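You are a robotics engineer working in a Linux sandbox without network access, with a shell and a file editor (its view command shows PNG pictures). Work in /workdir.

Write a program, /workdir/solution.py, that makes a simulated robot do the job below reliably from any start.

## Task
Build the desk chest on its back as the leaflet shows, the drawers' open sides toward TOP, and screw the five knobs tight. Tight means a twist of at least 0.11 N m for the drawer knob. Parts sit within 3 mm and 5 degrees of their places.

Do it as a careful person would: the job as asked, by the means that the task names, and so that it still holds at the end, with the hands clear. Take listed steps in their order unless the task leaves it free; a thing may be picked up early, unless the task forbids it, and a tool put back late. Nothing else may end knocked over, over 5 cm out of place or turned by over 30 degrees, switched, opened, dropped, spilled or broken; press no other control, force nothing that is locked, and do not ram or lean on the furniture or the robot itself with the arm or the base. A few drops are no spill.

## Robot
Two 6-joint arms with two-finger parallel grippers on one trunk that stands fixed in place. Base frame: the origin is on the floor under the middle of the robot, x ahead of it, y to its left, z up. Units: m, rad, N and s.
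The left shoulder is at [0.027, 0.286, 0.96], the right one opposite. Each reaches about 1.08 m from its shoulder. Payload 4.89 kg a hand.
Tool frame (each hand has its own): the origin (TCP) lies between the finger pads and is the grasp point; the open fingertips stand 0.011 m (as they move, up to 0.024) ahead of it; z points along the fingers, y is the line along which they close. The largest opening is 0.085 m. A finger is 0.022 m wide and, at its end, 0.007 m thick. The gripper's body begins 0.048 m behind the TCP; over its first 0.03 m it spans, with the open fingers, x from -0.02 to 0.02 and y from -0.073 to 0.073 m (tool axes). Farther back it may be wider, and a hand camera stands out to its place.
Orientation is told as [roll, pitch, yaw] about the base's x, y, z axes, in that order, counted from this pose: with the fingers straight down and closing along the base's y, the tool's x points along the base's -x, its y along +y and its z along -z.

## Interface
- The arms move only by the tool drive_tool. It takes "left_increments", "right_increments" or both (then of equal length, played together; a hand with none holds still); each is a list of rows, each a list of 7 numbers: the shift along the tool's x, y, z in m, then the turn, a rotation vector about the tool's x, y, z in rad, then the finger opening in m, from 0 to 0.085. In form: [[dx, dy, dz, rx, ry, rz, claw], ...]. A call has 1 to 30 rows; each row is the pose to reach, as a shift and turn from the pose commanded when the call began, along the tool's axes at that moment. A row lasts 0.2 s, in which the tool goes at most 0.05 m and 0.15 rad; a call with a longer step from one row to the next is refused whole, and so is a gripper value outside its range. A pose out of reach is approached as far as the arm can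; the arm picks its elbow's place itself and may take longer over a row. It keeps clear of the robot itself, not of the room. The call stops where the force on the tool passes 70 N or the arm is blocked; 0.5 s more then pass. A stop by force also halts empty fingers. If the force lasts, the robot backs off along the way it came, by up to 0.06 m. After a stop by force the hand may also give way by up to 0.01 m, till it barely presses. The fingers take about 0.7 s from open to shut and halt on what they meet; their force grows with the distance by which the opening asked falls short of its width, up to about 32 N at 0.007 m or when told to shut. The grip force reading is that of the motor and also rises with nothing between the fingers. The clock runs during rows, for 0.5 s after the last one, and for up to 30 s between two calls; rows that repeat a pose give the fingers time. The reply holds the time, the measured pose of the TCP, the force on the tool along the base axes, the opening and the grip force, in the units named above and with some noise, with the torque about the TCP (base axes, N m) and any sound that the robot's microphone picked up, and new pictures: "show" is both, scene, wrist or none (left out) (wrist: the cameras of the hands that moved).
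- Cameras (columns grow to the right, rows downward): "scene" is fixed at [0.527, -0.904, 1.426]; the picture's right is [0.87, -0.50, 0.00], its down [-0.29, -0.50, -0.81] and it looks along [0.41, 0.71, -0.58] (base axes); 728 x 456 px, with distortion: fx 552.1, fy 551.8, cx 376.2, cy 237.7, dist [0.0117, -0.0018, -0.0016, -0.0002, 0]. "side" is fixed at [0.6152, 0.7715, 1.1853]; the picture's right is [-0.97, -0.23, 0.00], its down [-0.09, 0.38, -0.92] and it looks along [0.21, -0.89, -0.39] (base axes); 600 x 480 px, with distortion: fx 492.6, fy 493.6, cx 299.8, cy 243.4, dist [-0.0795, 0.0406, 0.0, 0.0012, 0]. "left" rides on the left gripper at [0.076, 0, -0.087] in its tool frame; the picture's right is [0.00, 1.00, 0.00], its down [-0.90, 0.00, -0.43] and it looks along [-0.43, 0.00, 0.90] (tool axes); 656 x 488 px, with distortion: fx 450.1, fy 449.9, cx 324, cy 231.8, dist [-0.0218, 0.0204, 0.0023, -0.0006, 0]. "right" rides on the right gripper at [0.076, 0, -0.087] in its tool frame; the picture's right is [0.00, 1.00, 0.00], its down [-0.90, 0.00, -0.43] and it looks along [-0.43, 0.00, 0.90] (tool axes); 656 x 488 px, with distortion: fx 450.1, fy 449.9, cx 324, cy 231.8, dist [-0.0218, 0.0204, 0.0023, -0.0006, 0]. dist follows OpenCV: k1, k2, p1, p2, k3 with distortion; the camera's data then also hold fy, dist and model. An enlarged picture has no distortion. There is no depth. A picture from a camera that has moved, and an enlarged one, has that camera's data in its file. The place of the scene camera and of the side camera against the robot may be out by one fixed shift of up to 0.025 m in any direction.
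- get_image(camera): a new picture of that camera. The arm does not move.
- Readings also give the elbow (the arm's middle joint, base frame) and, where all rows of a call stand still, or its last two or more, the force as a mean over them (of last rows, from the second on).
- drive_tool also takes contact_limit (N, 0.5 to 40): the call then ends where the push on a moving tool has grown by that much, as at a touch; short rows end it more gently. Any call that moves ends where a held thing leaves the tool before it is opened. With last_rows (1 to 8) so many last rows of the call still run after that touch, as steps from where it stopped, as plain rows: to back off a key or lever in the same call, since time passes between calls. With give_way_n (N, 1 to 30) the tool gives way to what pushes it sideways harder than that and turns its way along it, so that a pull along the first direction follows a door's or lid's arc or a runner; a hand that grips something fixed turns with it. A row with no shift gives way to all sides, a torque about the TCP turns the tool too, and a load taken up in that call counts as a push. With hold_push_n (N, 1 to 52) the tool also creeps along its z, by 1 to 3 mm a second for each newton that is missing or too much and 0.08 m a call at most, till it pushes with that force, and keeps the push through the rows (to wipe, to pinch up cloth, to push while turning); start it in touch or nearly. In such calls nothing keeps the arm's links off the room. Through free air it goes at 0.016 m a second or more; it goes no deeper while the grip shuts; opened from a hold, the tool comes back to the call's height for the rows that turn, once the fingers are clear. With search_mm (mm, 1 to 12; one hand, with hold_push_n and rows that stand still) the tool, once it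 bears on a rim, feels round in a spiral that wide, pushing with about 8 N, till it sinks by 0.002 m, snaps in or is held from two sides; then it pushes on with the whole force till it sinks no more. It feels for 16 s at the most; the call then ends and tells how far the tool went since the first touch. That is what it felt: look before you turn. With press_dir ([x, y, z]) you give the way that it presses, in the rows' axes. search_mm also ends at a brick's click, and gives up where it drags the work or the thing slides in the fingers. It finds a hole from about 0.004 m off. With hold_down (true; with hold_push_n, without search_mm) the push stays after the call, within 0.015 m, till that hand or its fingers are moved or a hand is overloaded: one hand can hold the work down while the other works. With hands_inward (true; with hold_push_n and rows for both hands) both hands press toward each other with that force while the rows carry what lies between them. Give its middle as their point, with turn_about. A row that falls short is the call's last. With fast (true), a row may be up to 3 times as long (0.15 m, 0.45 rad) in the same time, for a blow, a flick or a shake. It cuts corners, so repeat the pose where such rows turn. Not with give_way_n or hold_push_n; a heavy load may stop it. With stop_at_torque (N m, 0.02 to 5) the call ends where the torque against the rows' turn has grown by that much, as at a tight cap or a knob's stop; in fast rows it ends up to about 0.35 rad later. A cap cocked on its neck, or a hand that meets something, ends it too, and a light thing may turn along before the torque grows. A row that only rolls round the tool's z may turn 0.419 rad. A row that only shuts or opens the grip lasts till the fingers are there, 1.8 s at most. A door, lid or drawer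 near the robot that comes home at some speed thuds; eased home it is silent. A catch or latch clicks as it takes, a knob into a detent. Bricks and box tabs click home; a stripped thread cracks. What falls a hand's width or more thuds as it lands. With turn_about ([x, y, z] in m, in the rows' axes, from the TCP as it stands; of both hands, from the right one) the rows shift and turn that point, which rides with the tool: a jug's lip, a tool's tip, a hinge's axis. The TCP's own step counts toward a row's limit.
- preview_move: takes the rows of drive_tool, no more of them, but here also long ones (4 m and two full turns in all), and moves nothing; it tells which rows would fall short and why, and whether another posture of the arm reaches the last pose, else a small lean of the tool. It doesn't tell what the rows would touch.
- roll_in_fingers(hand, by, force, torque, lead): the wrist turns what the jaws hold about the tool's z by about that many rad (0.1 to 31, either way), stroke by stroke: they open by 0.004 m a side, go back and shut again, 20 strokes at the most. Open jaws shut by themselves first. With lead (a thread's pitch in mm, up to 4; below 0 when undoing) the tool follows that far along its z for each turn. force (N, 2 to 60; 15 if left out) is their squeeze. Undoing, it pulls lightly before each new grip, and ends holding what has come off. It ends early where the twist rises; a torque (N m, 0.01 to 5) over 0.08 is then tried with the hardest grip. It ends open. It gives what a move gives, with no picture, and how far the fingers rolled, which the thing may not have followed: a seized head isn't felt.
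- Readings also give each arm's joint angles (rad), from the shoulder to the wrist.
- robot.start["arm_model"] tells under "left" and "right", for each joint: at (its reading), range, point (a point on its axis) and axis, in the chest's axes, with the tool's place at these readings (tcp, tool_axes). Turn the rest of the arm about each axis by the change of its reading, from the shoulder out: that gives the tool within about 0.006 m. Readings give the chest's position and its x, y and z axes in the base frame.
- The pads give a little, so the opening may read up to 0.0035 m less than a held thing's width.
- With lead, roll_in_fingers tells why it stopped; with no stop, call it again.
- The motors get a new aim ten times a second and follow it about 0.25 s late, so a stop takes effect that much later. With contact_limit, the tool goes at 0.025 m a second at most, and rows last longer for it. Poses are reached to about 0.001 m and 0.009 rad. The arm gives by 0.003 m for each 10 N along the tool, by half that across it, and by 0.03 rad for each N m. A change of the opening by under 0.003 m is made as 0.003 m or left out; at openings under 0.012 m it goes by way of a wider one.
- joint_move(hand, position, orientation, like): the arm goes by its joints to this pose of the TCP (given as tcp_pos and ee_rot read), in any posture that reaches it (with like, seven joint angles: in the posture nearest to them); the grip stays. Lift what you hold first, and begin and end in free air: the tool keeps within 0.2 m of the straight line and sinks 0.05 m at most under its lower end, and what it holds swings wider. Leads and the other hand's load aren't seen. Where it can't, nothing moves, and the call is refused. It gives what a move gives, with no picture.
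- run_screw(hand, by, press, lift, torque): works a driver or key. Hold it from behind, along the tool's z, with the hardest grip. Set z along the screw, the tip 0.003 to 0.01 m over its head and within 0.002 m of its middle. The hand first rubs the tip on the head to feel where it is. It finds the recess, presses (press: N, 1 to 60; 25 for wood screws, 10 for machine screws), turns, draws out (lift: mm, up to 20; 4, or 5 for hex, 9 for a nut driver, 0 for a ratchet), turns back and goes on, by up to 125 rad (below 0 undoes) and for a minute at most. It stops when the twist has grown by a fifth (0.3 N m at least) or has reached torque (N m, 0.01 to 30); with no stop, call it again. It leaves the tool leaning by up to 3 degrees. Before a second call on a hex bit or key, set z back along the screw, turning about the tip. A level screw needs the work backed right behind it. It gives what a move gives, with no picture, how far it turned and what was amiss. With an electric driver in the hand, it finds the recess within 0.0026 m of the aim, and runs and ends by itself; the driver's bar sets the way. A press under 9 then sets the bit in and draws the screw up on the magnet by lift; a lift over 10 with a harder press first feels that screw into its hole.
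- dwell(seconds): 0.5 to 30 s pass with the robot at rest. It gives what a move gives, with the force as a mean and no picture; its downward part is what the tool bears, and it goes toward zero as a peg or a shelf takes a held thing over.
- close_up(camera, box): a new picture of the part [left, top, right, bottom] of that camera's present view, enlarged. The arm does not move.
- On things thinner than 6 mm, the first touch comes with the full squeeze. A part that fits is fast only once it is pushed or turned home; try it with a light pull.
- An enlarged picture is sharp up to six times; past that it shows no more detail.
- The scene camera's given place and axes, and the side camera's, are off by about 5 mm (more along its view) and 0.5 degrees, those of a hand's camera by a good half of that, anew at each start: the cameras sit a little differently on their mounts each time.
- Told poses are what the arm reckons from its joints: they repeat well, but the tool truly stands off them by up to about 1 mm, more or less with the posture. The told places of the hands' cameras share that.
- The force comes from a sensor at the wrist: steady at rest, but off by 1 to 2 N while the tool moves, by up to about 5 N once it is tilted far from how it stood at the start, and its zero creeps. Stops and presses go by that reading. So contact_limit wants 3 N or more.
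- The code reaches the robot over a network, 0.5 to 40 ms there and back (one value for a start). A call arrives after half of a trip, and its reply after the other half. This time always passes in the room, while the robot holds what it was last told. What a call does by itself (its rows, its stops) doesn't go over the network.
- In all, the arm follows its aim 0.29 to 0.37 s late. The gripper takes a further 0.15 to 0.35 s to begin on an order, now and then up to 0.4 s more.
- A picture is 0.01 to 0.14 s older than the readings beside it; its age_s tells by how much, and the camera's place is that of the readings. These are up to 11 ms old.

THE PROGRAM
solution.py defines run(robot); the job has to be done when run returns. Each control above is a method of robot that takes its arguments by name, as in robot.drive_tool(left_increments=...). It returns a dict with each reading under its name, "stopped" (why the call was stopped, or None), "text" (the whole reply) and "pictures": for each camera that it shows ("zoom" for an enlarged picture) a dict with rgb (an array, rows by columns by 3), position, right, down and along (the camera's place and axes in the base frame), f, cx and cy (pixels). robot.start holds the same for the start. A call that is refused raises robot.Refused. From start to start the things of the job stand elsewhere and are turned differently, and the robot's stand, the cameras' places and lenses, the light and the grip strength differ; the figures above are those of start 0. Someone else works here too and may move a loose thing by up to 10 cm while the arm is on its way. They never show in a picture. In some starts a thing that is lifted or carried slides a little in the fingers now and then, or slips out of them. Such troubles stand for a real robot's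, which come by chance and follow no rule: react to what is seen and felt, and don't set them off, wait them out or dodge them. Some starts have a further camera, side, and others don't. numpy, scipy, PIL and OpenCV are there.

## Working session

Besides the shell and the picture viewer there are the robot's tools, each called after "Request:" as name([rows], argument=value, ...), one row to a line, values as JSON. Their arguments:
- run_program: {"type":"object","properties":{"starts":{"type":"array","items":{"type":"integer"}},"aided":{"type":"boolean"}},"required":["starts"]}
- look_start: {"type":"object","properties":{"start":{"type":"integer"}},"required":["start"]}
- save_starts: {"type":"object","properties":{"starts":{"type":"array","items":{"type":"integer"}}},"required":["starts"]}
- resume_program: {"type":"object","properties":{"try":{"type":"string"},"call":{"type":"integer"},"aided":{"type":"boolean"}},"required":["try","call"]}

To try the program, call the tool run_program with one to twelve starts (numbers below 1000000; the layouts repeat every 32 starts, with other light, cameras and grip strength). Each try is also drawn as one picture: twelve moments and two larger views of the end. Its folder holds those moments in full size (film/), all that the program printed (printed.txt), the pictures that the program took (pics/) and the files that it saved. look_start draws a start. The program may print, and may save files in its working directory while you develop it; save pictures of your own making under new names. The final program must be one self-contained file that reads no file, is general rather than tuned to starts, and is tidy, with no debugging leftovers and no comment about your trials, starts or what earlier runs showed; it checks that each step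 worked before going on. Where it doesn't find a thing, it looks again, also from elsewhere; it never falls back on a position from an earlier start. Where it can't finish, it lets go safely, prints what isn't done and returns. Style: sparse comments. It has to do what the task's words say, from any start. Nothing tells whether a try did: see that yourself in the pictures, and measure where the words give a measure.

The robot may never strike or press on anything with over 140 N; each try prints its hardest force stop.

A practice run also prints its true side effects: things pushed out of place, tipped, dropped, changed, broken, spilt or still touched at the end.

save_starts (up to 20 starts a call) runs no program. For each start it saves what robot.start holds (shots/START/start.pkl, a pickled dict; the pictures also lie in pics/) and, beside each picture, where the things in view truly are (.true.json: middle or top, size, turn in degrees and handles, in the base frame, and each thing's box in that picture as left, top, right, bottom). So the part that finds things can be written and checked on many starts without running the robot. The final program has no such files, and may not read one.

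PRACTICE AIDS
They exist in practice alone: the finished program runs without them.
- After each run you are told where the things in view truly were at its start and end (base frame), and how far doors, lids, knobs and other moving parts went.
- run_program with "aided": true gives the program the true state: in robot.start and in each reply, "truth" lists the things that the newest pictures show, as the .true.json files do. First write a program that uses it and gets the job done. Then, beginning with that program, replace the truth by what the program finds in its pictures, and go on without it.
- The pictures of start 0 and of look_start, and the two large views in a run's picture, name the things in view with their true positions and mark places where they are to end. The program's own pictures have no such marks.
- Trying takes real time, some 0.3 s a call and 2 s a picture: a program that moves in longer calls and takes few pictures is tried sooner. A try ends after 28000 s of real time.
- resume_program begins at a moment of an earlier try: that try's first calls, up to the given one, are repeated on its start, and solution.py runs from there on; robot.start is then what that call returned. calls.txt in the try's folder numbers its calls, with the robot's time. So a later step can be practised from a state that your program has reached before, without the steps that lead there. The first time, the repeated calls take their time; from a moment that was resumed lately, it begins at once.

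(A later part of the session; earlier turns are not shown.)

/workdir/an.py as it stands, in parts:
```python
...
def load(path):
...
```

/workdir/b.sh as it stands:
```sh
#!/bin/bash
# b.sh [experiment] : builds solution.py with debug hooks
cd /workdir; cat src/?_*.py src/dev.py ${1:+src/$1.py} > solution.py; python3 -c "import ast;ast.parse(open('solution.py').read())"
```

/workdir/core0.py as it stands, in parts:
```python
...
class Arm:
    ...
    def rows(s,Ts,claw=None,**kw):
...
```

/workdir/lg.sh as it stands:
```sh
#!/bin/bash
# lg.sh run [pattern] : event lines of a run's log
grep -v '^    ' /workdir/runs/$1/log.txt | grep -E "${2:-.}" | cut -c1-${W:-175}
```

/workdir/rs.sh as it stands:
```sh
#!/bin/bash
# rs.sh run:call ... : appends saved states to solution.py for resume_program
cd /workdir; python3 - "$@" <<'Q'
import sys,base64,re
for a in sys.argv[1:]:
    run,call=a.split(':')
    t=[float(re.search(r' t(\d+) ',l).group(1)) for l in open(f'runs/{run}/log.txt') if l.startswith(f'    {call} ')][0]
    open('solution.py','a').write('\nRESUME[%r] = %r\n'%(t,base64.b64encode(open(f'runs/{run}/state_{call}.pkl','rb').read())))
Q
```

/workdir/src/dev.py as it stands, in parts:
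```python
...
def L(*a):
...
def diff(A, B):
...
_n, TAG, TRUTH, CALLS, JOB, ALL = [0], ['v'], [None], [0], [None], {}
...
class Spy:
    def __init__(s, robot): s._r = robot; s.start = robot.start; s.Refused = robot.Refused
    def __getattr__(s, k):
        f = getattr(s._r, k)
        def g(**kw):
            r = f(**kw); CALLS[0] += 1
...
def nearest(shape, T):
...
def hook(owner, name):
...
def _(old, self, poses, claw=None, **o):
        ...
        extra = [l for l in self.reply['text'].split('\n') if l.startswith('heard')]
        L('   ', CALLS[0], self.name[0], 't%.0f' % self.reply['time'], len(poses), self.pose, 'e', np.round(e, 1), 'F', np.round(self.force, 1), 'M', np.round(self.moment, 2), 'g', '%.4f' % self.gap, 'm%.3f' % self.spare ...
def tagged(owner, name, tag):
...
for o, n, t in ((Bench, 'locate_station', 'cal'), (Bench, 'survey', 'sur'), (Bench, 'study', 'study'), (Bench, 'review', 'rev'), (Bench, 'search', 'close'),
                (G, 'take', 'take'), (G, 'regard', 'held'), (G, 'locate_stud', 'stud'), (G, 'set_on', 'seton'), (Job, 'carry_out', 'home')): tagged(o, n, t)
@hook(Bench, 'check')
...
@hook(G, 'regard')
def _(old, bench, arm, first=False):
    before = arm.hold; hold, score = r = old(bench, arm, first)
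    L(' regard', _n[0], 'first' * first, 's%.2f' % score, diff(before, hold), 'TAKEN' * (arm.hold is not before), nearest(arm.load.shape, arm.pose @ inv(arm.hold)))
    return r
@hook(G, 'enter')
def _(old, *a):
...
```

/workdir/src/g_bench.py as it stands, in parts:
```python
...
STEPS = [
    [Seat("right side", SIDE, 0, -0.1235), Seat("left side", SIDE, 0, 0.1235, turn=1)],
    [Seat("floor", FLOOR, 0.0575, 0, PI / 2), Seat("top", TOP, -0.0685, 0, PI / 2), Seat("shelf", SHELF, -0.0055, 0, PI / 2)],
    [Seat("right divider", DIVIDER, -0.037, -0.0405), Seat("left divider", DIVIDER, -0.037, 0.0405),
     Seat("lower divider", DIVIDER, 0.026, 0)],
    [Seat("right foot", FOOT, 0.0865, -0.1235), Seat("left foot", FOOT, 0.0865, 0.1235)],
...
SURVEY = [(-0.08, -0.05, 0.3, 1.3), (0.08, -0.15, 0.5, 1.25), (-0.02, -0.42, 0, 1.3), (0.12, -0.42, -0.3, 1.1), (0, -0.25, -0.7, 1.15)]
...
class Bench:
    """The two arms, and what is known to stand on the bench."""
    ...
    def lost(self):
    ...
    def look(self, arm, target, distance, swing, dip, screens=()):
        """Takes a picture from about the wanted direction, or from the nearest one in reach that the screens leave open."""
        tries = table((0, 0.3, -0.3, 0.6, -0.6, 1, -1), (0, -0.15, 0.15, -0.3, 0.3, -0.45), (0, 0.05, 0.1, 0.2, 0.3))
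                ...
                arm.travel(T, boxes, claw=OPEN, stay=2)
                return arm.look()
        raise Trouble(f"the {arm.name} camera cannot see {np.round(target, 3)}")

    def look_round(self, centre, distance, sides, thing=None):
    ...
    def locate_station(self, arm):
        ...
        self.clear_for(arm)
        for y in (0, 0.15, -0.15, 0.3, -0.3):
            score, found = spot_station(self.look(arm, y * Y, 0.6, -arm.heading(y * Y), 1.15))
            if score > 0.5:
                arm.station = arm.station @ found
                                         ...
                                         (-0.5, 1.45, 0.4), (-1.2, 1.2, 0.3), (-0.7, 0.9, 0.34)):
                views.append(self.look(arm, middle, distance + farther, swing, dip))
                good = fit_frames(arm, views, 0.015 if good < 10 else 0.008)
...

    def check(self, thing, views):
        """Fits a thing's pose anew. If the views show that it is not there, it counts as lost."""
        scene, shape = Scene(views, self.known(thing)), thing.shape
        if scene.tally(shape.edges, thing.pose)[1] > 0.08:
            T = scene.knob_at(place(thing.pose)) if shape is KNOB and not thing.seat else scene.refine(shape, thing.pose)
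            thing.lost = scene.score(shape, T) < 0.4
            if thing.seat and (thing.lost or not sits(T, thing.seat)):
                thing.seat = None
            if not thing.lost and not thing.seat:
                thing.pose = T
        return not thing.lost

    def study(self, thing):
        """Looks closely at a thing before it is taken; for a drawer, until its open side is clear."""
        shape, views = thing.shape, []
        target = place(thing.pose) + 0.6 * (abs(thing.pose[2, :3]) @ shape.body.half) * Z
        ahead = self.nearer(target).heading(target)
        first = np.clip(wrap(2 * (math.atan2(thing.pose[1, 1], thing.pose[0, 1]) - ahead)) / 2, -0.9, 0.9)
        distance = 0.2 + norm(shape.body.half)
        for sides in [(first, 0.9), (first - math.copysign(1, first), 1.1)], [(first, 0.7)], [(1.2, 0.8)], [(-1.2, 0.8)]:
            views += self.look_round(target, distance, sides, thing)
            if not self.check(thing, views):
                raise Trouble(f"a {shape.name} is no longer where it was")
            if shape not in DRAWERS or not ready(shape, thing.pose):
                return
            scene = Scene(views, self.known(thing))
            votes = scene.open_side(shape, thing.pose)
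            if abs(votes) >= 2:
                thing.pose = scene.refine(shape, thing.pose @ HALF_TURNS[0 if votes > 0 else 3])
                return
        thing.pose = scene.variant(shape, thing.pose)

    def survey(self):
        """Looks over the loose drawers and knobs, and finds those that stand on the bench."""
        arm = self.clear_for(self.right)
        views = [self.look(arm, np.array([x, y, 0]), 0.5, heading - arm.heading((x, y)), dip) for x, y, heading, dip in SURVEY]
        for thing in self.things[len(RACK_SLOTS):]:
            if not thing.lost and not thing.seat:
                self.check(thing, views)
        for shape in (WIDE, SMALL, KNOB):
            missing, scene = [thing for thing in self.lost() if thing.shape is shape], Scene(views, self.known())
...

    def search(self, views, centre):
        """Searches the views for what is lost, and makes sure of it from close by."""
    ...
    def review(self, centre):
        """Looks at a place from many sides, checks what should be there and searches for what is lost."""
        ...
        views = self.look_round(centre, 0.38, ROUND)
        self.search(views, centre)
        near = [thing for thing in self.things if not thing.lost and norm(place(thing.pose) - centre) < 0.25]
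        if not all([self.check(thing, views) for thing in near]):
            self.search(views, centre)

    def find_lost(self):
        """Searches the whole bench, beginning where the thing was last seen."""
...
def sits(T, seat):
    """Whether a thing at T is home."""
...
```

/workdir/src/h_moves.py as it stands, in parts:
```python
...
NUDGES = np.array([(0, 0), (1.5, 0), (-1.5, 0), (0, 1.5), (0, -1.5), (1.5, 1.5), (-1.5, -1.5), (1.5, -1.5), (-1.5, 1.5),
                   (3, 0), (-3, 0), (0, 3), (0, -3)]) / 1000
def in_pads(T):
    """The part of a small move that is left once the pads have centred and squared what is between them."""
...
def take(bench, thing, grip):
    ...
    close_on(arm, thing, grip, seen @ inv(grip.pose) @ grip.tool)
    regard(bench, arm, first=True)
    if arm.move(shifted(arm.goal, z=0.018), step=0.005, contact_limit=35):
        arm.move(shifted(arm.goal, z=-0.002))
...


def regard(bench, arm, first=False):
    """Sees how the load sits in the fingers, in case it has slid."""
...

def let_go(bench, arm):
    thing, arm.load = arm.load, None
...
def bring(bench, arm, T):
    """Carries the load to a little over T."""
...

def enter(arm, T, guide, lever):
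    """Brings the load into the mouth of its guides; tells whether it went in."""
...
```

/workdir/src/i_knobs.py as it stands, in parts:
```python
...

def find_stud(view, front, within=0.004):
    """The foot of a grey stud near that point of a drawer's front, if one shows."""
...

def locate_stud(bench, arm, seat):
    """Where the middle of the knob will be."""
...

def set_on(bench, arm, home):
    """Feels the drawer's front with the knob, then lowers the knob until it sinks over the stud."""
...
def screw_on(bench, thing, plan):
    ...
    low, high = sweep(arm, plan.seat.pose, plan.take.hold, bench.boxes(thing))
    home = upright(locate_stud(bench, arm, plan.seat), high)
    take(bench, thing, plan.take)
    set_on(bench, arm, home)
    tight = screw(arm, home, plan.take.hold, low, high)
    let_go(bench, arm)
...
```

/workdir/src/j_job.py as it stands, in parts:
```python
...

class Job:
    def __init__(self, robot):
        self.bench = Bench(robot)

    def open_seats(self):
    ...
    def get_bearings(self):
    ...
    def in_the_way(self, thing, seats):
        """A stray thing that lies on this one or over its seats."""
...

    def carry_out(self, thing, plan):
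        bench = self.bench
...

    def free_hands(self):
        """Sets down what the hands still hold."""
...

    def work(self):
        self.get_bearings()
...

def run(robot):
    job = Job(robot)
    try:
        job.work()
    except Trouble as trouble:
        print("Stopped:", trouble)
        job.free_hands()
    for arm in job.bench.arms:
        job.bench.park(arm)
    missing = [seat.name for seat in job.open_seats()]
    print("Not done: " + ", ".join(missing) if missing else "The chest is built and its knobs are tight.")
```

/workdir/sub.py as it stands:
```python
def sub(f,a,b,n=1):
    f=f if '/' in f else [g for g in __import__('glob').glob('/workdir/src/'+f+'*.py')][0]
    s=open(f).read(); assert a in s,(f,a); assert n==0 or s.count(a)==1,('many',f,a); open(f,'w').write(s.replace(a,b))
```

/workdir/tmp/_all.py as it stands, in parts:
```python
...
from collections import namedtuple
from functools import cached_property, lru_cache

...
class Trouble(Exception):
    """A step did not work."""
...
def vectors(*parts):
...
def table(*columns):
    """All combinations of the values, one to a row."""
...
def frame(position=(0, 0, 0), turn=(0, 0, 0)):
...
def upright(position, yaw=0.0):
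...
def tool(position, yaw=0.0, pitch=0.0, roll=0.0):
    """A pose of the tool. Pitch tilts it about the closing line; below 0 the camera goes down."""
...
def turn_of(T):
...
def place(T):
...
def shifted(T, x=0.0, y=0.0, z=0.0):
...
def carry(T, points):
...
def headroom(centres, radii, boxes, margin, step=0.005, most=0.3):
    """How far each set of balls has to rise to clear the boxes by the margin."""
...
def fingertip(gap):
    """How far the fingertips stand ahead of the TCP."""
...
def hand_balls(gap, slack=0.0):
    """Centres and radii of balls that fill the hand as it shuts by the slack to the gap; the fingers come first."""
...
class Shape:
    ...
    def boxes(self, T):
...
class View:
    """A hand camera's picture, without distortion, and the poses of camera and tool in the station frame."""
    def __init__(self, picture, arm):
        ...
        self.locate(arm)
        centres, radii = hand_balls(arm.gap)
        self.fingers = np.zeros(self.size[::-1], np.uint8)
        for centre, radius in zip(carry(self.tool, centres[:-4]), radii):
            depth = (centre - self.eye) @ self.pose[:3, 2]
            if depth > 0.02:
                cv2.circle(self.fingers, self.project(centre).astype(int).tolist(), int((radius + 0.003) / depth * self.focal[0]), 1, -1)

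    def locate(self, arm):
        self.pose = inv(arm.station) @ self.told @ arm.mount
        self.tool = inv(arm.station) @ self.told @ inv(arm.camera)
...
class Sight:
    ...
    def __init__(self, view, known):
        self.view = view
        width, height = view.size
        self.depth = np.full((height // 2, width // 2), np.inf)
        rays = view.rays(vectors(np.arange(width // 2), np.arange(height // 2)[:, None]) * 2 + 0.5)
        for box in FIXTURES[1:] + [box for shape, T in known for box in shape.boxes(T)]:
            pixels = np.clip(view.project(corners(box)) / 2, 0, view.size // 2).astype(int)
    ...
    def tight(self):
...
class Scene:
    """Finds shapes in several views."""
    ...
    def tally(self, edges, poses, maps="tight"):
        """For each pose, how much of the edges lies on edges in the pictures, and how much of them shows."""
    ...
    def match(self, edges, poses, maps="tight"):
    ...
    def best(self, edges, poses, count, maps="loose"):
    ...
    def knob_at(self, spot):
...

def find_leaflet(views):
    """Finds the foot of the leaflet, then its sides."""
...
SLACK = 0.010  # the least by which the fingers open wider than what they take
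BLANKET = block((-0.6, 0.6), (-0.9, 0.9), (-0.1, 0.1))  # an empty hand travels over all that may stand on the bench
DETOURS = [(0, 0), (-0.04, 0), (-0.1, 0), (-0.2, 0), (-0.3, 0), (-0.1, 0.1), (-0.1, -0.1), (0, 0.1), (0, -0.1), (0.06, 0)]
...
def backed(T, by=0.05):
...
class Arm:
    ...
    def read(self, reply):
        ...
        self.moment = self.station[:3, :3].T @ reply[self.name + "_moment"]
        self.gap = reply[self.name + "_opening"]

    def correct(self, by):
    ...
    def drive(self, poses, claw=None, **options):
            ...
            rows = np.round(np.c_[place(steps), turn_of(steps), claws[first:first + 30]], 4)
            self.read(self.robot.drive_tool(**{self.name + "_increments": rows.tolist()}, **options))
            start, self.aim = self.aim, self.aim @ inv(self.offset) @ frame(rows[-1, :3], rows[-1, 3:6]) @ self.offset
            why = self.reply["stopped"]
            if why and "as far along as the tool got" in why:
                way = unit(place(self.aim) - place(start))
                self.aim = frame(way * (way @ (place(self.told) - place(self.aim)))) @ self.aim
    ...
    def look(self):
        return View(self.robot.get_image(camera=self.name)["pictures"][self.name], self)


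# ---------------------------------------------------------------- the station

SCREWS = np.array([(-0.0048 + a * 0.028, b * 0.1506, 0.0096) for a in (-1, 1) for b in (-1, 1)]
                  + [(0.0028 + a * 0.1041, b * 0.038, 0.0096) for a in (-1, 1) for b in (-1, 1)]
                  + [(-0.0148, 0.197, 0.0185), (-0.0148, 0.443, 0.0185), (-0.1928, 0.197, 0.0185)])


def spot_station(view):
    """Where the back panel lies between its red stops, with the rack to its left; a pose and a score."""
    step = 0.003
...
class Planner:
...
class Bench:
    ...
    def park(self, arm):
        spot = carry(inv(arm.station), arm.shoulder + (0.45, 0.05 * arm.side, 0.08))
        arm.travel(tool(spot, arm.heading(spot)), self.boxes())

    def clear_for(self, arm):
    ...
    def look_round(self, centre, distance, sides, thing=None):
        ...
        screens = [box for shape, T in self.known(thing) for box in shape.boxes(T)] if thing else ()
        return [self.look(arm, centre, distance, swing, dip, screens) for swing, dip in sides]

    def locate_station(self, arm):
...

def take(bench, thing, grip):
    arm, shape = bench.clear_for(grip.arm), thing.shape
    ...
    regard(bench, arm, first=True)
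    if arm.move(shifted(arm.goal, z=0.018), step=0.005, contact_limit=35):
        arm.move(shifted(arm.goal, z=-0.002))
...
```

```bash
cd /workdir && cat > tmp/e1.py <<'E'
import sys; sys.path.insert(0,'/workdir')
from sub import sub
sub('c_','''        centres, radii = hand_balls(arm.gap)
        self.fingers = np.zeros(self.size[::-1], np.uint8)
        for centre, radius in zip(carry(self.tool, centres[:-4]), radii):
            depth''','''        self.fingers = np.zeros(self.size[::-1], np.uint8)
        self.hide(self.tool, arm.gap)

    def hide(self, hand, gap):
        """Marks what a hand at that pose covers."""
        centres, radii = hand_balls(gap)
        for centre, radius in zip(carry(hand, centres[:-4]), radii):
            depth''')
sub('d_','''        self.gap = reply[self.name + "_opening"]
''','''        self.wrist_moment = self.moment + np.cross(SENSOR * self.pose[:3, 2], self.force)
        self.gap = reply[self.name + "_opening"]
''')
sub('d_','''BLANKET =''','''SENSOR = 0.145  # behind the TCP; the moment about it is free of the force's noise
BLANKET =''')
sub('d_','''            self.read(self.robot.drive_tool(**{self.name + "_increments": rows.tolist()}, **options))
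''','''            try:
                self.read(self.robot.drive_tool(**{self.name + "_increments": rows.tolist()}, **options))
            except self.robot.Refused as refusal:
                raise Trouble(f"a move of the {self.name} arm was refused: {refusal}") from refusal
''')
sub('d_','''["pictures"][self.name], self)
''','''["pictures"][self.name], self)

    def watch(self, other):
        """A picture of the other hand's load, enlarged twice."""
        usual = self.robot.start["pictures"][self.name]
        x, y, z = carry(inv(self.pose @ self.camera), place(other.pose @ inv(other.hold)))
        half = np.array(usual["rgb"].shape[1::-1]) // 2
        corner = np.clip(np.array([x, y]) / max(z, 0.01) * usual["f"] + half / 2, 0, half).astype(int)
        view = View(self.robot.close_up(camera=self.name, box=np.r_[corner, corner + half].tolist())["pictures"]["zoom"], self)
        view.hide(other.pose, other.gap)
        return view
''')
sub('g_','''        spot = carry(inv(arm.station), arm.shoulder + (0.45, 0.05 * arm.side, 0.08))
        arm.travel(tool(spot, arm.heading(spot)), self.boxes())
''','''        """Takes the hand out of the way, to where its camera overlooks the station."""
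        x, y, z = carry(inv(arm.station), arm.shoulder + (0.47, 0.03 * arm.side, 0.08))
        arm.travel(tool((x, y, z), math.atan2(-y, -x), -0.7), self.boxes(), claw=OPEN)
''')
sub('g_','''        return [self.look(arm, centre, distance, swing, dip, screens) for swing, dip in sides]
''','''        return [self.look(arm, centre, distance, swing, dip, screens) for swing, dip in sides]
''')
s=open('src/h_moves.py').read()
a,b=s.index('def regard('),s.index('def let_go(')
s=s[:a]+'''def regard(bench, arm):
    """Sees with both cameras how the load sits in the fingers. Tells whether it is where it was thought to be."""
    views = [arm.look(), bench.parked.watch(arm)]
    shape, scene, hand = arm.load.shape, Scene(views, bench.known(arm.load)), views[0].tool
    x, z, turn = table(np.arange(-6, 7) * 0.002, np.arange(-2, 12) * 0.002, np.arange(-18, 19) * 0.02).T
    poses = hand @ frame(vectors(x, 0, z), vectors(0, turn, 0)) @ inv(arm.hold)
    fits = [scene.refine(shape, T, (0.002, 0.0005, 0.002, 0.003, 0.03, 0.003), arm.hold)
            for T in [hand @ inv(arm.hold), *scene.best(shape.edges[::3], poses, 3)]]
    scores = [scene.match(shape.edges, T) - 0.05 * (k > 0) for k, T in enumerate(fits)]
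    moved = in_pads(inv(fits[np.argmax(scores)] @ arm.hold) @ hand)
    slid = norm(place(moved)) > 0.0025 or norm(turn_of(moved)) * norm(shape.body.half) > 0.002
    if slid and max(scores) > 0.25:
        arm.hold = arm.hold @ moved
    return max(scores) > 0.25 and not slid


'''+s[b:]
s=s.replace('''    regard(bench, arm, first=True)
''','')
s=s[:s.index('def enter(')]+'''def spiral(T, size):
    shares = np.arange(1, 21) / 20
    return list(shifted(T, size * shares * np.cos(5 * PI * shares), size * shares * np.sin(5 * PI * shares)))


def enter(arm, T, guide, lever):
    """Lowers the load into the mouth of its guides, rubbing it about where it bears on them. Tells whether it went in."""
    arm.settle(shifted(T, z=guide + 0.004), lever)
    arm.rest(6)
    weight, moment = arm.force[2], arm.wrist_moment

    def bears():
        return arm.force[2] - weight > 1.5 or abs((arm.wrist_moment - moment) @ T[:3, 1]) > 0.09

    for depth in np.arange(0.002, min(guide, 0.009), 0.002):
        low = shifted(T, z=guide - depth)
        arm.move(low, step=0.002, stay=4)
        for size in (0.0015, 0.0028):
            if bears():
                arm.drive(spiral(low, size) + [low] * 6)
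        if bears():
            return False
    return True


def slide(arm, T, press):
    """Pushes the load down its guides, yielding to them sideways."""
    for limit in (8, 12):
        drift = place(arm.pose) - place(arm.goal)
        T = shifted(T, *drift[:2] * (abs(drift[:2]) > 0.0007))
        arm.move(shifted(T, z=-press), step=0.005, contact_limit=limit)
        left = arm.pose[2, 3] - T[2, 3]
        arm.move(shifted(T, z=left + 0.001))
        if left < 0.0025:
            break


def put_in(bench, arm, seat):
    """Slides the load into its seat. Where the fingers have no room, it glides the last bit by itself."""
    thing, guide = arm.load, seat.shape.guide
    bring(bench, arm, shifted(seat.pose, z=guide))
    for x, y in NUDGES:
        T = shifted(seat.pose, x, y) @ arm.hold
        entered = enter(arm, T, guide, norm(seat.shape.body.half[:2]))
        if regard(bench, arm) and entered:
            early, = headroom(*arm.balls(T[None], arm.width, SLACK), bench.boxes(thing), 0.003, 0.001, guide / 2)
            slide(arm, shifted(T, z=early), 0 if early else 0.005)
            return let_go(bench, arm)
        arm.move(shifted(T, z=guide + 0.012), step=0.004)
    raise Trouble(f"the {seat.name} does not go in")


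def press_home(bench, thing, seat):
    """Presses with a fingertip on the higher end of a thing that may stand proud in its guides."""
    ends = carry(thing.pose @ thing.shape.body.pose, table((-0.7, 0.7), 0, (-1, 1)) * thing.shape.body.half)
    x, y, z = ends[ends[:, 2].argmax()]
    arm = bench.nearer((x, y, z))
    yaw, pitch = table(arm.heading((x, y)) + np.array([0, 0.5, -0.5]), (0, -0.2, -0.4, -0.6)).T
    tools = shifted(backed(tool((x, y, RIM), yaw, pitch), fingertip(0)), z=-0.011 * np.sin(pitch))
    T = tools[np.argmax(np.minimum(arm.spare(shifted(tools, z=z - RIM + 0.03)), arm.spare(tools)).clip(max=0.02) + 0.001 * pitch)]
    arm.travel(shifted(T, z=z - RIM + 0.025), bench.boxes(), claw=0)
    arm.move(shifted(T, z=-0.004), step=0.005, contact_limit=15)
    arm.move(shifted(arm.goal, z=0.04))
    thing.pose = seat.pose
'''
open('src/h_moves.py','w').write(s)
sub('/workdir/src/dev.py','''def _(old, bench, arm, first=False):
    before = arm.hold; hold, score = r = old(bench, arm, first)
    L(' regard', _n[0], 'first' * first, 's%.2f' % score, diff(before, hold), 'TAKEN' * (arm.hold is not before), nearest(arm.load.shape, arm.pose @ inv(arm.hold)))
    return r''','''def _(old, bench, arm):
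    before = arm.hold; ALL['m'] = []; r = old(bench, arm); m = ALL.pop('m'); s, T, sc = max(m, key=lambda p: p[0])
    L(' regard', _n[0], r, 's%.2f/%.2f' % (m[0][0], s), diff(before, inv(T) @ sc.sights[0].view.tool), 'TAKEN' * (arm.hold is not before), nearest(arm.load.shape, arm.pose @ inv(arm.hold)))
    return r
@hook(Scene, 'match')
def _(old, self, edges, poses, *a):
    r = old(self, edges, poses, *a)
    if 'm' in ALL and poses.ndim == 2: ALL['m'].append((r, poses, self))
    return r''')
sub('/workdir/src/dev.py',"""'M', np.round(self.moment, 2), 'g'""","""'M', np.round(self.moment, 2), 'b%.2f' % (self.wrist_moment @ self.pose[:3, 1]), 'g'""")
E
python3 tmp/e1.py && cat > src/x1.py <<'E'
def experiment(job):
    b = job.bench; seat = STEPS[1][1]; thing = [t for t in b.things if t.shape is TOP][0]
    b.parked = None; b.study(thing); plan = Planner(b, thing, [seat]).best(); arm = plan.take.arm
    take(b, thing, plan.take); bring(b, arm, shifted(seat.pose, z=0.085))
    for x, y, yaw in [(0,0,0),(-1,0,0),(1,0,0),(-2,0,0),(2,0,0),(3,0,0),(-3,0,0),(0,1.5,0),(0,-1.5,0),(0,3,0),(0,-3,0),(0,0,12),(1,1,-12),(0,0,0)]:
        T = shifted(seat.pose, x/1000, y/1000) @ upright(0*Z, yaw/1000) @ arm.hold
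        t = arm.reply['time']; r = enter(arm, T, 0.085, 0.117); L('TRY', x, y, yaw, r, arm.reply['time'] - t); regard(b, arm)
        arm.move(shifted(T, z=0.085 + 0.012), step=0.004)
    put_in(b, arm, seat)
    raise RuntimeError('done')
ALL['resumed'] = experiment
E
./b.sh x1 && ./rs.sh 030_start1:137
```

```text
(no output)
```

Request:
resume_program(try="030_start1", call=137, aided=true)

```text
start 1: the program ran to its end; ended at 228 s after 0 calls; force stops 0; side effects: none; picture: runs/032_start1/film.png
truly, at the start (base frame, m): chest side middle [0.739, 0.32, 0.789], turned 90.0 degrees; chest side middle [0.739, 0.265, 0.789], turned -90.0 degrees; chest top middle [0.91, 0.22, 0.787], turned -90.0 degrees; chest shelf middle [0.96, 0.22, 0.787], turned -90.0 degrees; chest floor middle [0.86, 0.22, 0.787], turned -90.0 degrees; drawer divider middle [0.785, 0.21, 0.786], turned -90.0 degrees; drawer divider middle [0.785, 0.158, 0.786], turned -90.0 degrees; drawer divider middle [0.785, 0.106, 0.786], turned -90.0 degrees; chest foot middle [0.69, 0.195, 0.787], turned -90.0 degrees; chest foot middle [0.69, 0.125, 0.787], turned -90.0 degrees; small drawer middle [0.693, -0.07, 0.787], turned 165.0 degrees; small drawer middle [0.651, -0.451, 0.787], turned -63.0 degrees; small drawer middle [0.858, -0.515, 0.787], turned 99.0 degrees; wide drawer middle [0.92, -0.416, 0.787], turned 11.0 degrees; wide drawer middle [1.019, -0.565, 0.787], turned 165.0 degrees; drawer knob middle [0.71, -0.202, 0.751], turned -125.0 degrees
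truly, at the end (base frame, m): chest side middle [0.85, 0.024, 0.79], turned 90.0 degrees; chest side middle [0.849, -0.224, 0.79], turned -90.0 degrees; chest top middle [0.91, 0.22, 0.787], turned -90.0 degrees; chest shelf middle [0.96, 0.22, 0.787], turned -90.0 degrees; chest floor middle [0.908, -0.1, 0.792], turned -90.0 degrees; drawer divider middle [0.785, 0.21, 0.786], turned -90.0 degrees; drawer divider middle [0.785, 0.158, 0.786], turned -90.0 degrees; drawer divider middle [0.785, 0.106, 0.786], turned -90.0 degrees; chest foot middle [0.69, 0.195, 0.787], turned -90.0 degrees; chest foot middle [0.69, 0.125, 0.787], turned -90.0 degrees; small drawer middle [0.693, -0.07, 0.787], turned 165.0 degrees; small drawer middle [0.651, -0.451, 0.787], turned -63.0 degrees; small drawer middle [0.858, -0.515, 0.787], turned 99.0 degrees; wide drawer middle [0.92, -0.416, 0.787], turned 11.0 degrees; wide drawer middle [1.019, -0.565, 0.787], turned 165.0 degrees; drawer knob middle [0.71, -0.202, 0.751], turned -125.0 degrees
CRASH KeyError('left')
```

```bash
cd /workdir && python3 - <<'E'
from sub import sub
sub('/workdir/src/dev.py','''    def __init__(s, robot): s._r = robot; s.start = robot.start; s.Refused = robot.Refused
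''','''    def __init__(s, robot):
        s._r = robot; s.start = dict(robot.start); s.Refused = robot.Refused
        if robot.start['time'] > 1: s.start['pictures'] = {k: robot.get_image(camera=k)['pictures'][k] for k in ('left', 'right')}
''')
E
./b.sh x1 && ./rs.sh 030_start1:137
```

```text
(no output)
```

Request:
resume_program(try="030_start1", call=137, aided=true)

```text
start 1: the program ran to its end; ended at 254 s after 16 calls; force stops 0; side effects: wc shelf0 is still touched; picture: runs/033_start1/film.png
truly, at the start (base frame, m): chest side middle [0.739, 0.32, 0.789], turned 90.0 degrees; chest side middle [0.739, 0.265, 0.789], turned -90.0 degrees; chest top middle [0.91, 0.22, 0.787], turned -90.0 degrees; chest shelf middle [0.96, 0.22, 0.787], turned -90.0 degrees; chest floor middle [0.86, 0.22, 0.787], turned -90.0 degrees; drawer divider middle [0.785, 0.21, 0.786], turned -90.0 degrees; drawer divider middle [0.785, 0.158, 0.786], turned -90.0 degrees; drawer divider middle [0.785, 0.106, 0.786], turned -90.0 degrees; chest foot middle [0.69, 0.195, 0.787], turned -90.0 degrees; chest foot middle [0.69, 0.125, 0.787], turned -90.0 degrees; small drawer middle [0.693, -0.07, 0.787], turned 165.0 degrees; small drawer middle [0.651, -0.451, 0.787], turned -63.0 degrees; small drawer middle [0.858, -0.515, 0.787], turned 99.0 degrees; wide drawer middle [0.92, -0.416, 0.787], turned 11.0 degrees; wide drawer middle [1.019, -0.565, 0.787], turned 165.0 degrees; drawer knob middle [0.71, -0.202, 0.751], turned -125.0 degrees
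truly, at the end (base frame, m): chest side middle [0.85, 0.024, 0.79], turned 90.0 degrees; chest side middle [0.849, -0.224, 0.79], turned -90.0 degrees; chest top middle [0.781, -0.1, 0.904], turned -90.0 degrees; chest shelf middle [0.96, 0.22, 0.787], turned -90.0 degrees; chest floor middle [0.908, -0.1, 0.792], turned -90.0 degrees; drawer divider middle [0.785, 0.21, 0.786], turned -90.0 degrees; drawer divider middle [0.785, 0.158, 0.786], turned -90.0 degrees; drawer divider middle [0.785, 0.106, 0.786], turned -90.0 degrees; chest foot middle [0.69, 0.195, 0.787], turned -90.0 degrees; chest foot middle [0.69, 0.125, 0.787], turned -90.0 degrees; small drawer middle [0.693, -0.07, 0.787], turned 165.0 degrees; small drawer middle [0.651, -0.451, 0.787], turned -63.0 degrees; small drawer middle [0.858, -0.515, 0.787], turned 99.0 degrees; wide drawer middle [0.92, -0.416, 0.787], turned 11.0 degrees; wide drawer middle [1.019, -0.565, 0.787], turned 165.0 degrees; drawer knob middle [0.71, -0.202, 0.751], turned -125.0 degrees
CRASH IndexError('boolean index did not match indexed array along axis 0; size of axis is 244 but size of corresponding boolean axis is 245')
```

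```bash
cd /workdir && python3 - <<'E'
from sub import sub
sub('c_','''        width, height = view.size
        self.depth = np.full((height // 2, width // 2), np.inf)
        rays = view.rays(vectors(np.arange(width // 2), np.arange(height // 2)[:, None]) * 2 + 0.5)
''','''        self.depth = np.full(view.fingers[::2, ::2].shape, np.inf)
        rays = view.rays(vectors(*np.indices(self.depth.shape)[::-1]) * 2 + 0.5)
''')
E
./b.sh x1 && ./rs.sh 030_start1:137; ls runs/033_start1/*.png; python3 -c "
import cv2,glob
f=sorted(glob.glob('runs/033_start1/*held*.png')); a=[cv2.imread(x) for x in f]; print([x.shape for x in a]); cv2.imwrite('tmp/a.png',cv2.hconcat([x[:480] for x in a]))"
```

```text
runs/033_start1/001_study_l.png
runs/033_start1/002_study_l.png
runs/033_start1/003_take_l.png
runs/033_start1/004_held_l.png
runs/033_start1/005_held_r.png
runs/033_start1/film.png
[(488, 656, 3), (489, 656, 3)]
```

View /workdir/tmp/a.png

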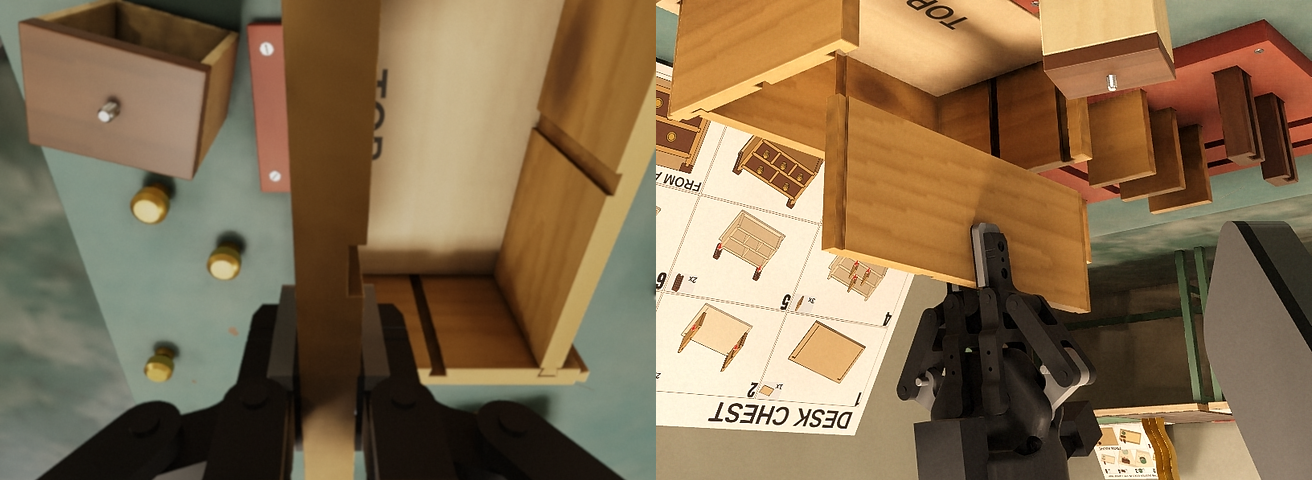

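Request:
resume_program(try="030_start1", call=137, aided=true)

```text
start 1: the program ran to its end; ended at 685 s after 213 calls; force stops 0; side effects: none; picture: runs/034_start1/film.png
truly, at the start (base frame, m): chest side middle [0.739, 0.32, 0.789], turned 90.0 degrees; chest side middle [0.739, 0.265, 0.789], turned -90.0 degrees; chest top middle [0.91, 0.22, 0.787], turned -90.0 degrees; chest shelf middle [0.96, 0.22, 0.787], turned -90.0 degrees; chest floor middle [0.86, 0.22, 0.787], turned -90.0 degrees; drawer divider middle [0.785, 0.21, 0.786], turned -90.0 degrees; drawer divider middle [0.785, 0.158, 0.786], turned -90.0 degrees; drawer divider middle [0.785, 0.106, 0.786], turned -90.0 degrees; chest foot middle [0.69, 0.195, 0.787], turned -90.0 degrees; chest foot middle [0.69, 0.125, 0.787], turned -90.0 degrees; small drawer middle [0.693, -0.07, 0.787], turned 165.0 degrees; small drawer middle [0.651, -0.451, 0.787], turned -63.0 degrees; small drawer middle [0.858, -0.515, 0.787], turned 99.0 degrees; wide drawer middle [0.92, -0.416, 0.787], turned 11.0 degrees; wide drawer middle [1.019, -0.565, 0.787], turned 165.0 degrees; drawer knob middle [0.71, -0.202, 0.751], turned -125.0 degrees
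truly, at the end (base frame, m): chest side middle [0.849, 0.023, 0.79], turned 90.0 degrees; chest side middle [0.85, -0.224, 0.79], turned -90.0 degrees; chest top middle [0.782, -0.101, 0.792], turned -90.0 degrees; chest shelf middle [0.96, 0.22, 0.787], turned -90.0 degrees; chest floor middle [0.908, -0.101, 0.792], turned -90.0 degrees; drawer divider middle [0.785, 0.21, 0.786], turned -90.0 degrees; drawer divider middle [0.785, 0.158, 0.786], turned -90.0 degrees; drawer divider middle [0.785, 0.106, 0.786], turned -90.0 degrees; chest foot middle [0.69, 0.195, 0.787], turned -90.0 degrees; chest foot middle [0.69, 0.125, 0.787], turned -90.0 degrees; small drawer middle [0.693, -0.07, 0.787], turned 165.0 degrees; small drawer middle [0.651, -0.451, 0.787], turned -63.0 degrees; small drawer middle [0.858, -0.515, 0.787], turned 99.0 degrees; wide drawer middle [0.92, -0.416, 0.787], turned 11.0 degrees; wide drawer middle [1.019, -0.565, 0.787], turned 165.0 degrees; drawer knob middle [0.71, -0.202, 0.751], turned -125.0 degrees
CRASH RuntimeError('done')
```

```bash
cd /workdir && W=130 ./lg.sh 034_start1 "TRY|regard"
```

```text
 regard 5 True s0.53/0.54 d[-1.6  0.   0.2][ 0 -7  0]  truth[0 2 0] y-90.0 t0
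TRY 0 0 0 True 16.900
 regard 7 True s0.53/0.53 d[-1.4 -0.1  0.1][ 0 -8 -1]  truth[0 2 0] y-90.0 t0
TRY -1 0 0 True 22.200
 regard 9 True s0.52/0.52 d[-1.2  0.1 -0.1][  1 -16   0]  truth[0 0 1] y-90.0 t1
TRY 1 0 0 True 10.400
 regard 11 True s0.52/0.52 d[-1.1  0.   0.2][  1 -15  -1]  truth[1 2 0] y-90.0 t0
TRY -2 0 0 True 34.000
 regard 13 True s0.53/0.53 d[-1.1  0.3 -0. ][  1 -15   0]  truth[1 2 1] y-90.0 t1
TRY 2 0 0 True 16.200
 regard 15 True s0.52/0.52 d[-1.9 -0.1 -0.1][ -1 -10  -1]  truth[0 0 1] y-90.0 t0
TRY 3 0 0 True 22.200
 regard 17 True s0.52/0.52 d[-1.7 -0.2 -0.1][ -1 -10  -1]  truth[0 2 0] y-90.0 t0
TRY -3 0 0 False 18.700
 regard 19 True s0.53/0.53 d[-1.3  0.2  0.2][0 0 0]  truth[1 0 1] y-90.0 t0
TRY 0 1.500 0 True 28.300
 regard 21 True s0.52/0.52 d[-1.2  0.1 -0. ][ 1  0 -1]  truth[1 1 1] y-90.0 t0
TRY 0 -1.500 0 True 23.300
 regard 23 True s0.52/0.52 d[-1.6 -0.  -0.2][ 0 -1 -2]  truth[0 2 0] y-90.0 t0
TRY 0 3 0 False 27.200
 regard 25 True s0.53/0.53 d[-1.6 -0.  -0. ][ 0  0 -1]  truth[1 0 1] y-90.0 t1
TRY 0 -3 0 True 48.400
 regard 27 True s0.52/0.52 d[-0.9  0.   0.1][  0 -14   0]  truth[1 2 1] y-90.0 t1
TRY 0 0 12 True 37.900
 regard 29 False s0.52/0.52 d[-1.2 -0.1 -0.1][  0 -24  -2] TAKEN truth[ 1 -2  1] y-90.0 t1
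TRY 1 1 -12 True 23.100
 regard 31 True s0.52/0.52 d[1.  0.1 0.3][ 0 -7  1]  truth[ 1 -1  1] y-90.0 t0
TRY 0 0 0 True 22.300
 regard 33 True s0.51/0.51 d[ 0.7 -0.   0.3][  0 -10  -1]  truth[ 0 -1  1] y-90.0 t0
 regard 35 True s0.53/0.53 d[ 0.4 -0.   0.1][  1 -10   0]  truth[ 0 -1  1] y-90.0 t0
 regard 37 True s0.52/0.52 d[0.4 0.1 0.2][  0 -12  -1]  truth[0 0 1] y-90.0 t0
 regard 39 True s0.51/0.51 d[ 0.2 -0.1  0.2][ 0 -8  0]  truth[ 1 -1  1] y-90.0 t1
```

```bash
cd /workdir && tail -32 runs/034_start1/log.txt | grep -v Trace | sed 's/T\[[^]]*\]\[[^]]*\]//' | cut -c1-135 | head -26
```

```text
    199 l t666 1  e [ 0.  -0.4  0.  -7.1  3.7  0.9] F [ 0.9  0.5 -1.7] M [-0.05  0.11 -0.03] b0.06 g 0.0121 m0.037 
    200 l t666 1  e [-0.3 -0.4 -0.4  0.9 -4.2  3.1] F [ 1.2  0.5 -1.6] M [-0.05  0.17 -0.04] b0.06 g 0.0121 m0.038 
    201 l t668 6  e [-0.4 -0.1  0.3  0.9 -4.1  3.1] F [ 0.9  0.1 -1. ] M [ 0.03  0.12 -0.01] b0.07 g 0.0121 m0.038 
    202 l t670 7  e [-0.6  0.1  0.2  0.9 -4.2  3.1] F [ 1.3 -0.3 -1.3] M [ 0.08  0.17 -0.03] b0.07 g 0.0121 m0.040 
    203 l t672 5  e [-0.4 -0.1 -0.3  8.9 -2.2  0.8] F [ 1.3  0.8 -2.2] M [-0.06  0.19 -0.04] b0.10 g 0.0121 m0.038 
    204 l t674 5  e [-0.6 -0.2  0.1  7.9 -0.2  0.5] F [ 0.8  0.9 -1.7] M [-0.07  0.19 -0.01] b0.10 g 0.0121 m0.039 
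    205 l t676 5  e [-0.3 -0.1  0.7  8.9 -0.2  0.5] F [ 0.5  0.8 -1.4] M [-0.05  0.11  0.01] b0.09 g 0.0121 m0.039 
 regard 39 True s0.51/0.51 d[ 0.2 -0.1  0.2][ 0 -8  0]  truth[ 1 -1  1] y-90.0 t1
    208 l t681 17  e [ 0.1  0.8  4.3  1.9 -1.2  0.6] F [0.9 1.2 0.3] M [-0.16  0.18 -0.08] b0.01 g 0.0121 m0.054 in row 17 (left hand):
    209 l t682 1  e [ 0.1  0.8 -0.8  3.9 -1.2  0.6] F [ 1.3  0.3 -1.7] M [ 0.    0.18 -0.03] b0.08 g 0.0121 m0.053 
    210 l t684 1  e [ 0.2  0.7 -0.3  3.9 -1.2  0.6] F [ 1.   0.5 -0.2] M [-0.04  0.12 -0.02] b0.04 g 0.0323 m0.053 
    211 l t685 5  e [ 0.2 -0.  -0.4  3.9 -1.2  0.6] F [ 1.1  0.6 -0.5] M [-0.06  0.16 -0.04] b0.04 g 0.0323 m0.049 
  File "solution.py", line 2067, in _
    try: old(robot); L('END', [s.name for s in JOB[0].open_seats()])
         ~~~^^^^^^^
  File "solution.py", line 1898, in run
    job.work()
    ~~~~~~~~^^
  File "solution.py", line 1882, in work
    self.get_bearings()
    ~~~~~~~~~~~~~~~~~^^
  File "solution.py", line 1957, in new
    def new(*a, **k): return f(old, *a, **k)
                             ~^^^^^^^^^^^^^^
  File "solution.py", line 2061, in _
    ALL.get('resumed', lambda job: None)(self)
```

```bash
cd /workdir && cat > tmp/e2.py <<'E'
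import sys; sys.path.insert(0,'/workdir')
from sub import sub
s=open('src/i_knobs.py').read()
a,b,c=s.index('def find_stud('),s.index('def locate_stud('),s.index('def set_on(')
stud=s[a:b]
open('src/i_knobs.py','w').write(s[:a]+s[c:])
sub('c_','def find_leaflet(',stud+'def find_leaflet(')
sub('i_','''    home = upright(locate_stud(bench, arm, plan.seat), high)
    take(bench, thing, plan.take)
    set_on(bench, arm, home)
''','''    stud = bench.locate_stud(arm, plan.seat)
    if stud is None:
        raise Trouble(f"the stud for the {plan.seat.name} is not to be seen")
    home = upright(stud + KNOB.height / 2 * Z, high)
    if guided(thing, plan.seat):
        pose = shifted(home, z=max(thing.pose[2, 3] - home[2, 3], 0))
        take(bench, thing, plan.take._replace(pose=pose, tool=pose @ plan.take.hold), lift=False)
    else:
        take(bench, thing, plan.take)
        set_on(bench, arm, home)
''')
sub('h_','def take(bench, thing, grip):','def take(bench, thing, grip, lift=True):')
sub('h_','''    if arm.move(shifted(arm.goal, z=0.018)''','''    if lift and arm.move(shifted(arm.goal, z=0.018)''')
sub('g_','''        raise Trouble(f"the {arm.name} camera cannot see {np.round(target, 3)}")
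''','')
sub('g_','''        """Takes a picture from about the wanted direction, or from the nearest one in reach that the screens leave open."""''',
'''        """A view from about the wanted direction, or from the nearest one that is in reach and open; if there is one."""''')
sub('g_','''                return arm.look()
''','''                return [arm.look()]
        return []
''')
sub('g_','''        return [self.look(arm, centre, distance, swing, dip, screens) for swing, dip in sides]
''','''        return [view for swing, dip in sides for view in self.look(arm, centre, distance, swing, dip, screens)]
''')
sub('g_','''        for y in (0, 0.15, -0.15, 0.3, -0.3):
            score, found = spot_station(self.look(arm, y * Y, 0.6, -arm.heading(y * Y), 1.15))
''','''        for view in (view for y in (0, 0.15, -0.15, 0.3, -0.3) for view in self.look(arm, y * Y, 0.6, -arm.heading(y * Y), 1.15)):
            score, found = spot_station(view)
''')
sub('g_','views.append(self.look(arm, middle, distance + farther, swing, dip))','views += self.look(arm, middle, distance + farther, swing, dip)')
sub('g_','''[self.look(arm, np.array([x, y, 0]), 0.5, heading - arm.heading((x, y)), dip) for x, y, heading, dip in SURVEY]''',
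'''[view for x, y, heading, dip in SURVEY
                 for view in self.look(arm, np.array([x, y, 0]), 0.5, heading - arm.heading((x, y)), dip)]''')
s=open('src/g_bench.py').read()
a,b=s.index('    def check('),s.index('    def study(')
s=s[:a]+'''    def check(self, thing, views):
        """Fits a thing's pose anew. If the views show that it is not there, it counts as lost."""
        scene, shape = Scene(views, self.known(thing)), thing.shape
        if scene.tally(shape.edges, thing.pose)[1] > 0.08:
            T = scene.knob_at(place(thing.pose)) if shape is KNOB and not thing.seat else scene.refine(shape, thing.pose)
            thing.lost = scene.score(shape, T) < (0.3 if thing.seat else 0.4)
            if thing.seat and (thing.lost or not sits(T, thing.seat)):
                thing.seat = None
            if not thing.lost and not thing.seat:
                thing.pose = T
        return not thing.lost

    def locate_stud(self, arm, seat):
        """The foot of the stud over a cell, if its drawer is home."""
        front, eyes, studs = place(seat.pose) * (1, 1, 0) + RIM * Z, [], []
        for view in (view for swing in (-0.5, 0.5, 0, 1, -1) for view in self.look(arm, front, 0.22, swing, 1.1)):
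            stud = find_stud(view, front)
            if stud is not None:
                eyes.append(view.eye)
                studs.append(stud)
                slopes = (np.array(eyes) - studs)[:, :2] / (np.array(eyes) - studs)[:, 2:]
                slopes -= slopes.mean(0)
                if norm(slopes) > 0.2:
                    rise = -np.sum(slopes * (np.array(studs) - front)[:, :2]) / np.sum(slopes ** 2)
                    if abs(rise) < 0.0025:
                        return np.mean(studs, 0)
        return None

    def confirm(self, thing, seat):
        """Looks whether the thing is home in the seat, and notes it."""
        thing.seat, thing.pose, before = seat, seat.pose, thing.pose
        top = place(seat.pose) * (1, 1, 0) + RIM * Z
        if thing.shape not in DRAWERS:
            self.check(thing, self.look_round(top, 0.2 + norm(thing.shape.body.half), [(-0.5, 1.0), (0.5, 1.0)]))
        elif self.locate_stud(self.nearer(top), seat) is None:
            thing.seat = None
        if not thing.seat and thing.pose is seat.pose:
            thing.pose = before
        return bool(thing.seat)

'''+s[b:]
s=s.replace('''        near = [thing for thing in self.things if not thing.lost and norm(place(thing.pose) - centre) < 0.25]
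''','''        firm = any(thing.seat and thing.shape in BOARDS for thing in self.things)
        near = [thing for thing in self.things
                if not (thing.lost or firm and thing.seat) and norm(place(thing.pose) - centre) < 0.25]
''')
s=s.replace('''        self.search(views, centre)
        firm''','''        self.search(views, centre)
        firm''')
s+='''

def guided(thing, seat):
    """Whether the thing is on its way into the seat."""
    misses = inv(seat.pose) @ thing.pose @ (SPINS if seat.shape is KNOB else seat.shape.turns)
    return any(norm(miss[:2, 3]) < 0.005 and abs(miss[2, 3]) < max(seat.shape.guide - 0.004, 0.0025) and norm(turn_of(miss)) < 0.15
               for miss in misses)
'''
open('src/g_bench.py','w').write(s)
sub('h_','''    arm.move(shifted(arm.goal, z=0.04))
    thing.pose = seat.pose
''','''    arm.move(shifted(arm.goal, z=0.04))
''')
sub('h_','def press_home(bench, thing, seat):','def press_home(bench, thing):')
s=open('src/j_job.py').read()
a,b=s.index('    def carry_out('),s.index('    def free_hands(')
s=s[:a]+'''    def finish(self, thing, seat):
        """Makes sure that a thing in its guides is home."""
        for _ in range(3):
            if self.bench.confirm(thing, seat):
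                return
            if thing.shape in (SIDE, KNOB):
                break
            press_home(self.bench, thing)
        thing.lost = True
        raise Trouble(f"the {seat.name} is not home")

    def carry_out(self, thing, plan):
        bench = self.bench
        try:
            if plan.seat and thing.shape is KNOB:
                screw_on(bench, thing, plan)
            else:
                take(bench, thing, plan.take)
                if plan.meeting is not None:
                    hand_over(bench, plan.take.arm, plan.put, plan.meeting)
                put_in(bench, plan.put.arm, plan.seat) if plan.seat else set_down(bench, plan.put.arm, plan.put.pose)
        except Dropped:
            if thing.shape is not KNOB and plan.seat and norm(place(thing.pose - plan.seat.pose)[:2]) < 0.02:
                thing.lost = False
                thing.lost = not bench.confirm(thing, plan.seat)
            raise
        except Trouble:
            plan.take.arm.failed.append(plan.take.tool)
            raise
        if plan.seat:
            self.finish(thing, plan.seat)

    def advance(self):
        """Makes one move toward filling a seat of the first step that is not finished."""
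        bench, waiting = self.bench, self.open_seats()
        seats = next(seats for step in STEPS if (seats := [seat for seat in step if seat in waiting]))
        things = [thing for thing in bench.things if not thing.seat and not thing.lost and set(thing.seats) & set(seats)]
        if seats[0].shape is KNOB or seats[0].shape in DRAWERS:
            things.sort(key=lambda thing: norm(place(thing.pose)[:2]))
        for thing in things:
            self.focus = thing
            own = [seat for seat in thing.seats if seat in seats]
            begun = [seat for seat in own if guided(thing, seat)]
            if begun and thing.shape is not KNOB:
                return self.finish(thing, begun[0])
            own = begun or own[:1 if thing.shape is KNOB else 5]
            stray = self.in_the_way(thing, own)
            if stray:
                self.focus, thing, own = stray, stray, [seat for seat in stray.seats if seat in waiting]
            bench.study(thing)
            plan = Planner(bench, thing, own).best(aside=bool(stray))
            if plan:
                return self.carry_out(thing, plan)
        raise Trouble(f"there is no way to get at the {seats[0].name}")

'''+s[b:]
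a,b=s.index('    def work('),s.index('def run(')
s=s[:a]+'''    def take_stock(self):
        self.free_hands()
        if self.focus and not self.focus.seat:
            self.bench.review(place(self.focus.pose))
        self.bench.find_lost()

    def work(self):
        """Goes on until the chest is built, or many moves in a row have filled no seat."""
        self.get_bearings()
        fewest, moves, unsure = math.inf, 0, False
        while self.open_seats() and moves < PATIENCE:
            try:
                self.take_stock() if unsure else self.advance()
                unsure = False
            except Trouble as trouble:
                print("Trouble:", trouble)
                unsure = True
            moves = moves + 1 if len(self.open_seats()) >= fewest else 0
            fewest = min(fewest, len(self.open_seats()))


'''+s[b:]
s=s.replace('''        self.bench = Bench(robot)
''','''        self.bench, self.focus = Bench(robot), None
''').replace('''class Job:''','''PATIENCE = 20


class Job:''')
s=s[:s.index('def run(')]+'''def run(robot):
    job = Job(robot)
    for step in [job.work, job.free_hands] + [partial(job.bench.park, arm) for arm in job.bench.arms]:
        try:
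            step()
        except Trouble as trouble:
            print("Stopped:", trouble)
    missing = [seat.name for seat in job.open_seats()]
    print("Not done: " + ", ".join(missing) if missing else "The chest is built and its knobs are tight.")
'''
open('src/j_job.py','w').write(s)
sub('a_','cached_property, lru_cache','cached_property, lru_cache, partial')
sub('/workdir/src/dev.py',"(G, 'locate_stud', 'stud')","(Bench, 'locate_stud', 'stud')")
sub('/workdir/src/dev.py',"(Job, 'carry_out', 'home')","(Bench, 'confirm', 'home')")
sub('/workdir/src/dev.py',"@hook(G, 'enter')",'''@hook(Bench, 'locate_stud')
def _(old, self, arm, seat):
    n = _n[0]; r = old(self, arm, seat); L(' stud', _n[0] - n, None if r is None else ((r - place(seat.pose))[:2] * 1000).round(1)); return r
@hook(G, 'press_home')
def _(old, *a):
    L(' PRESS'); return old(*a)
@hook(G, 'enter')''')
E
python3 tmp/e2.py && ./b.sh
```

```text
(no output)
```

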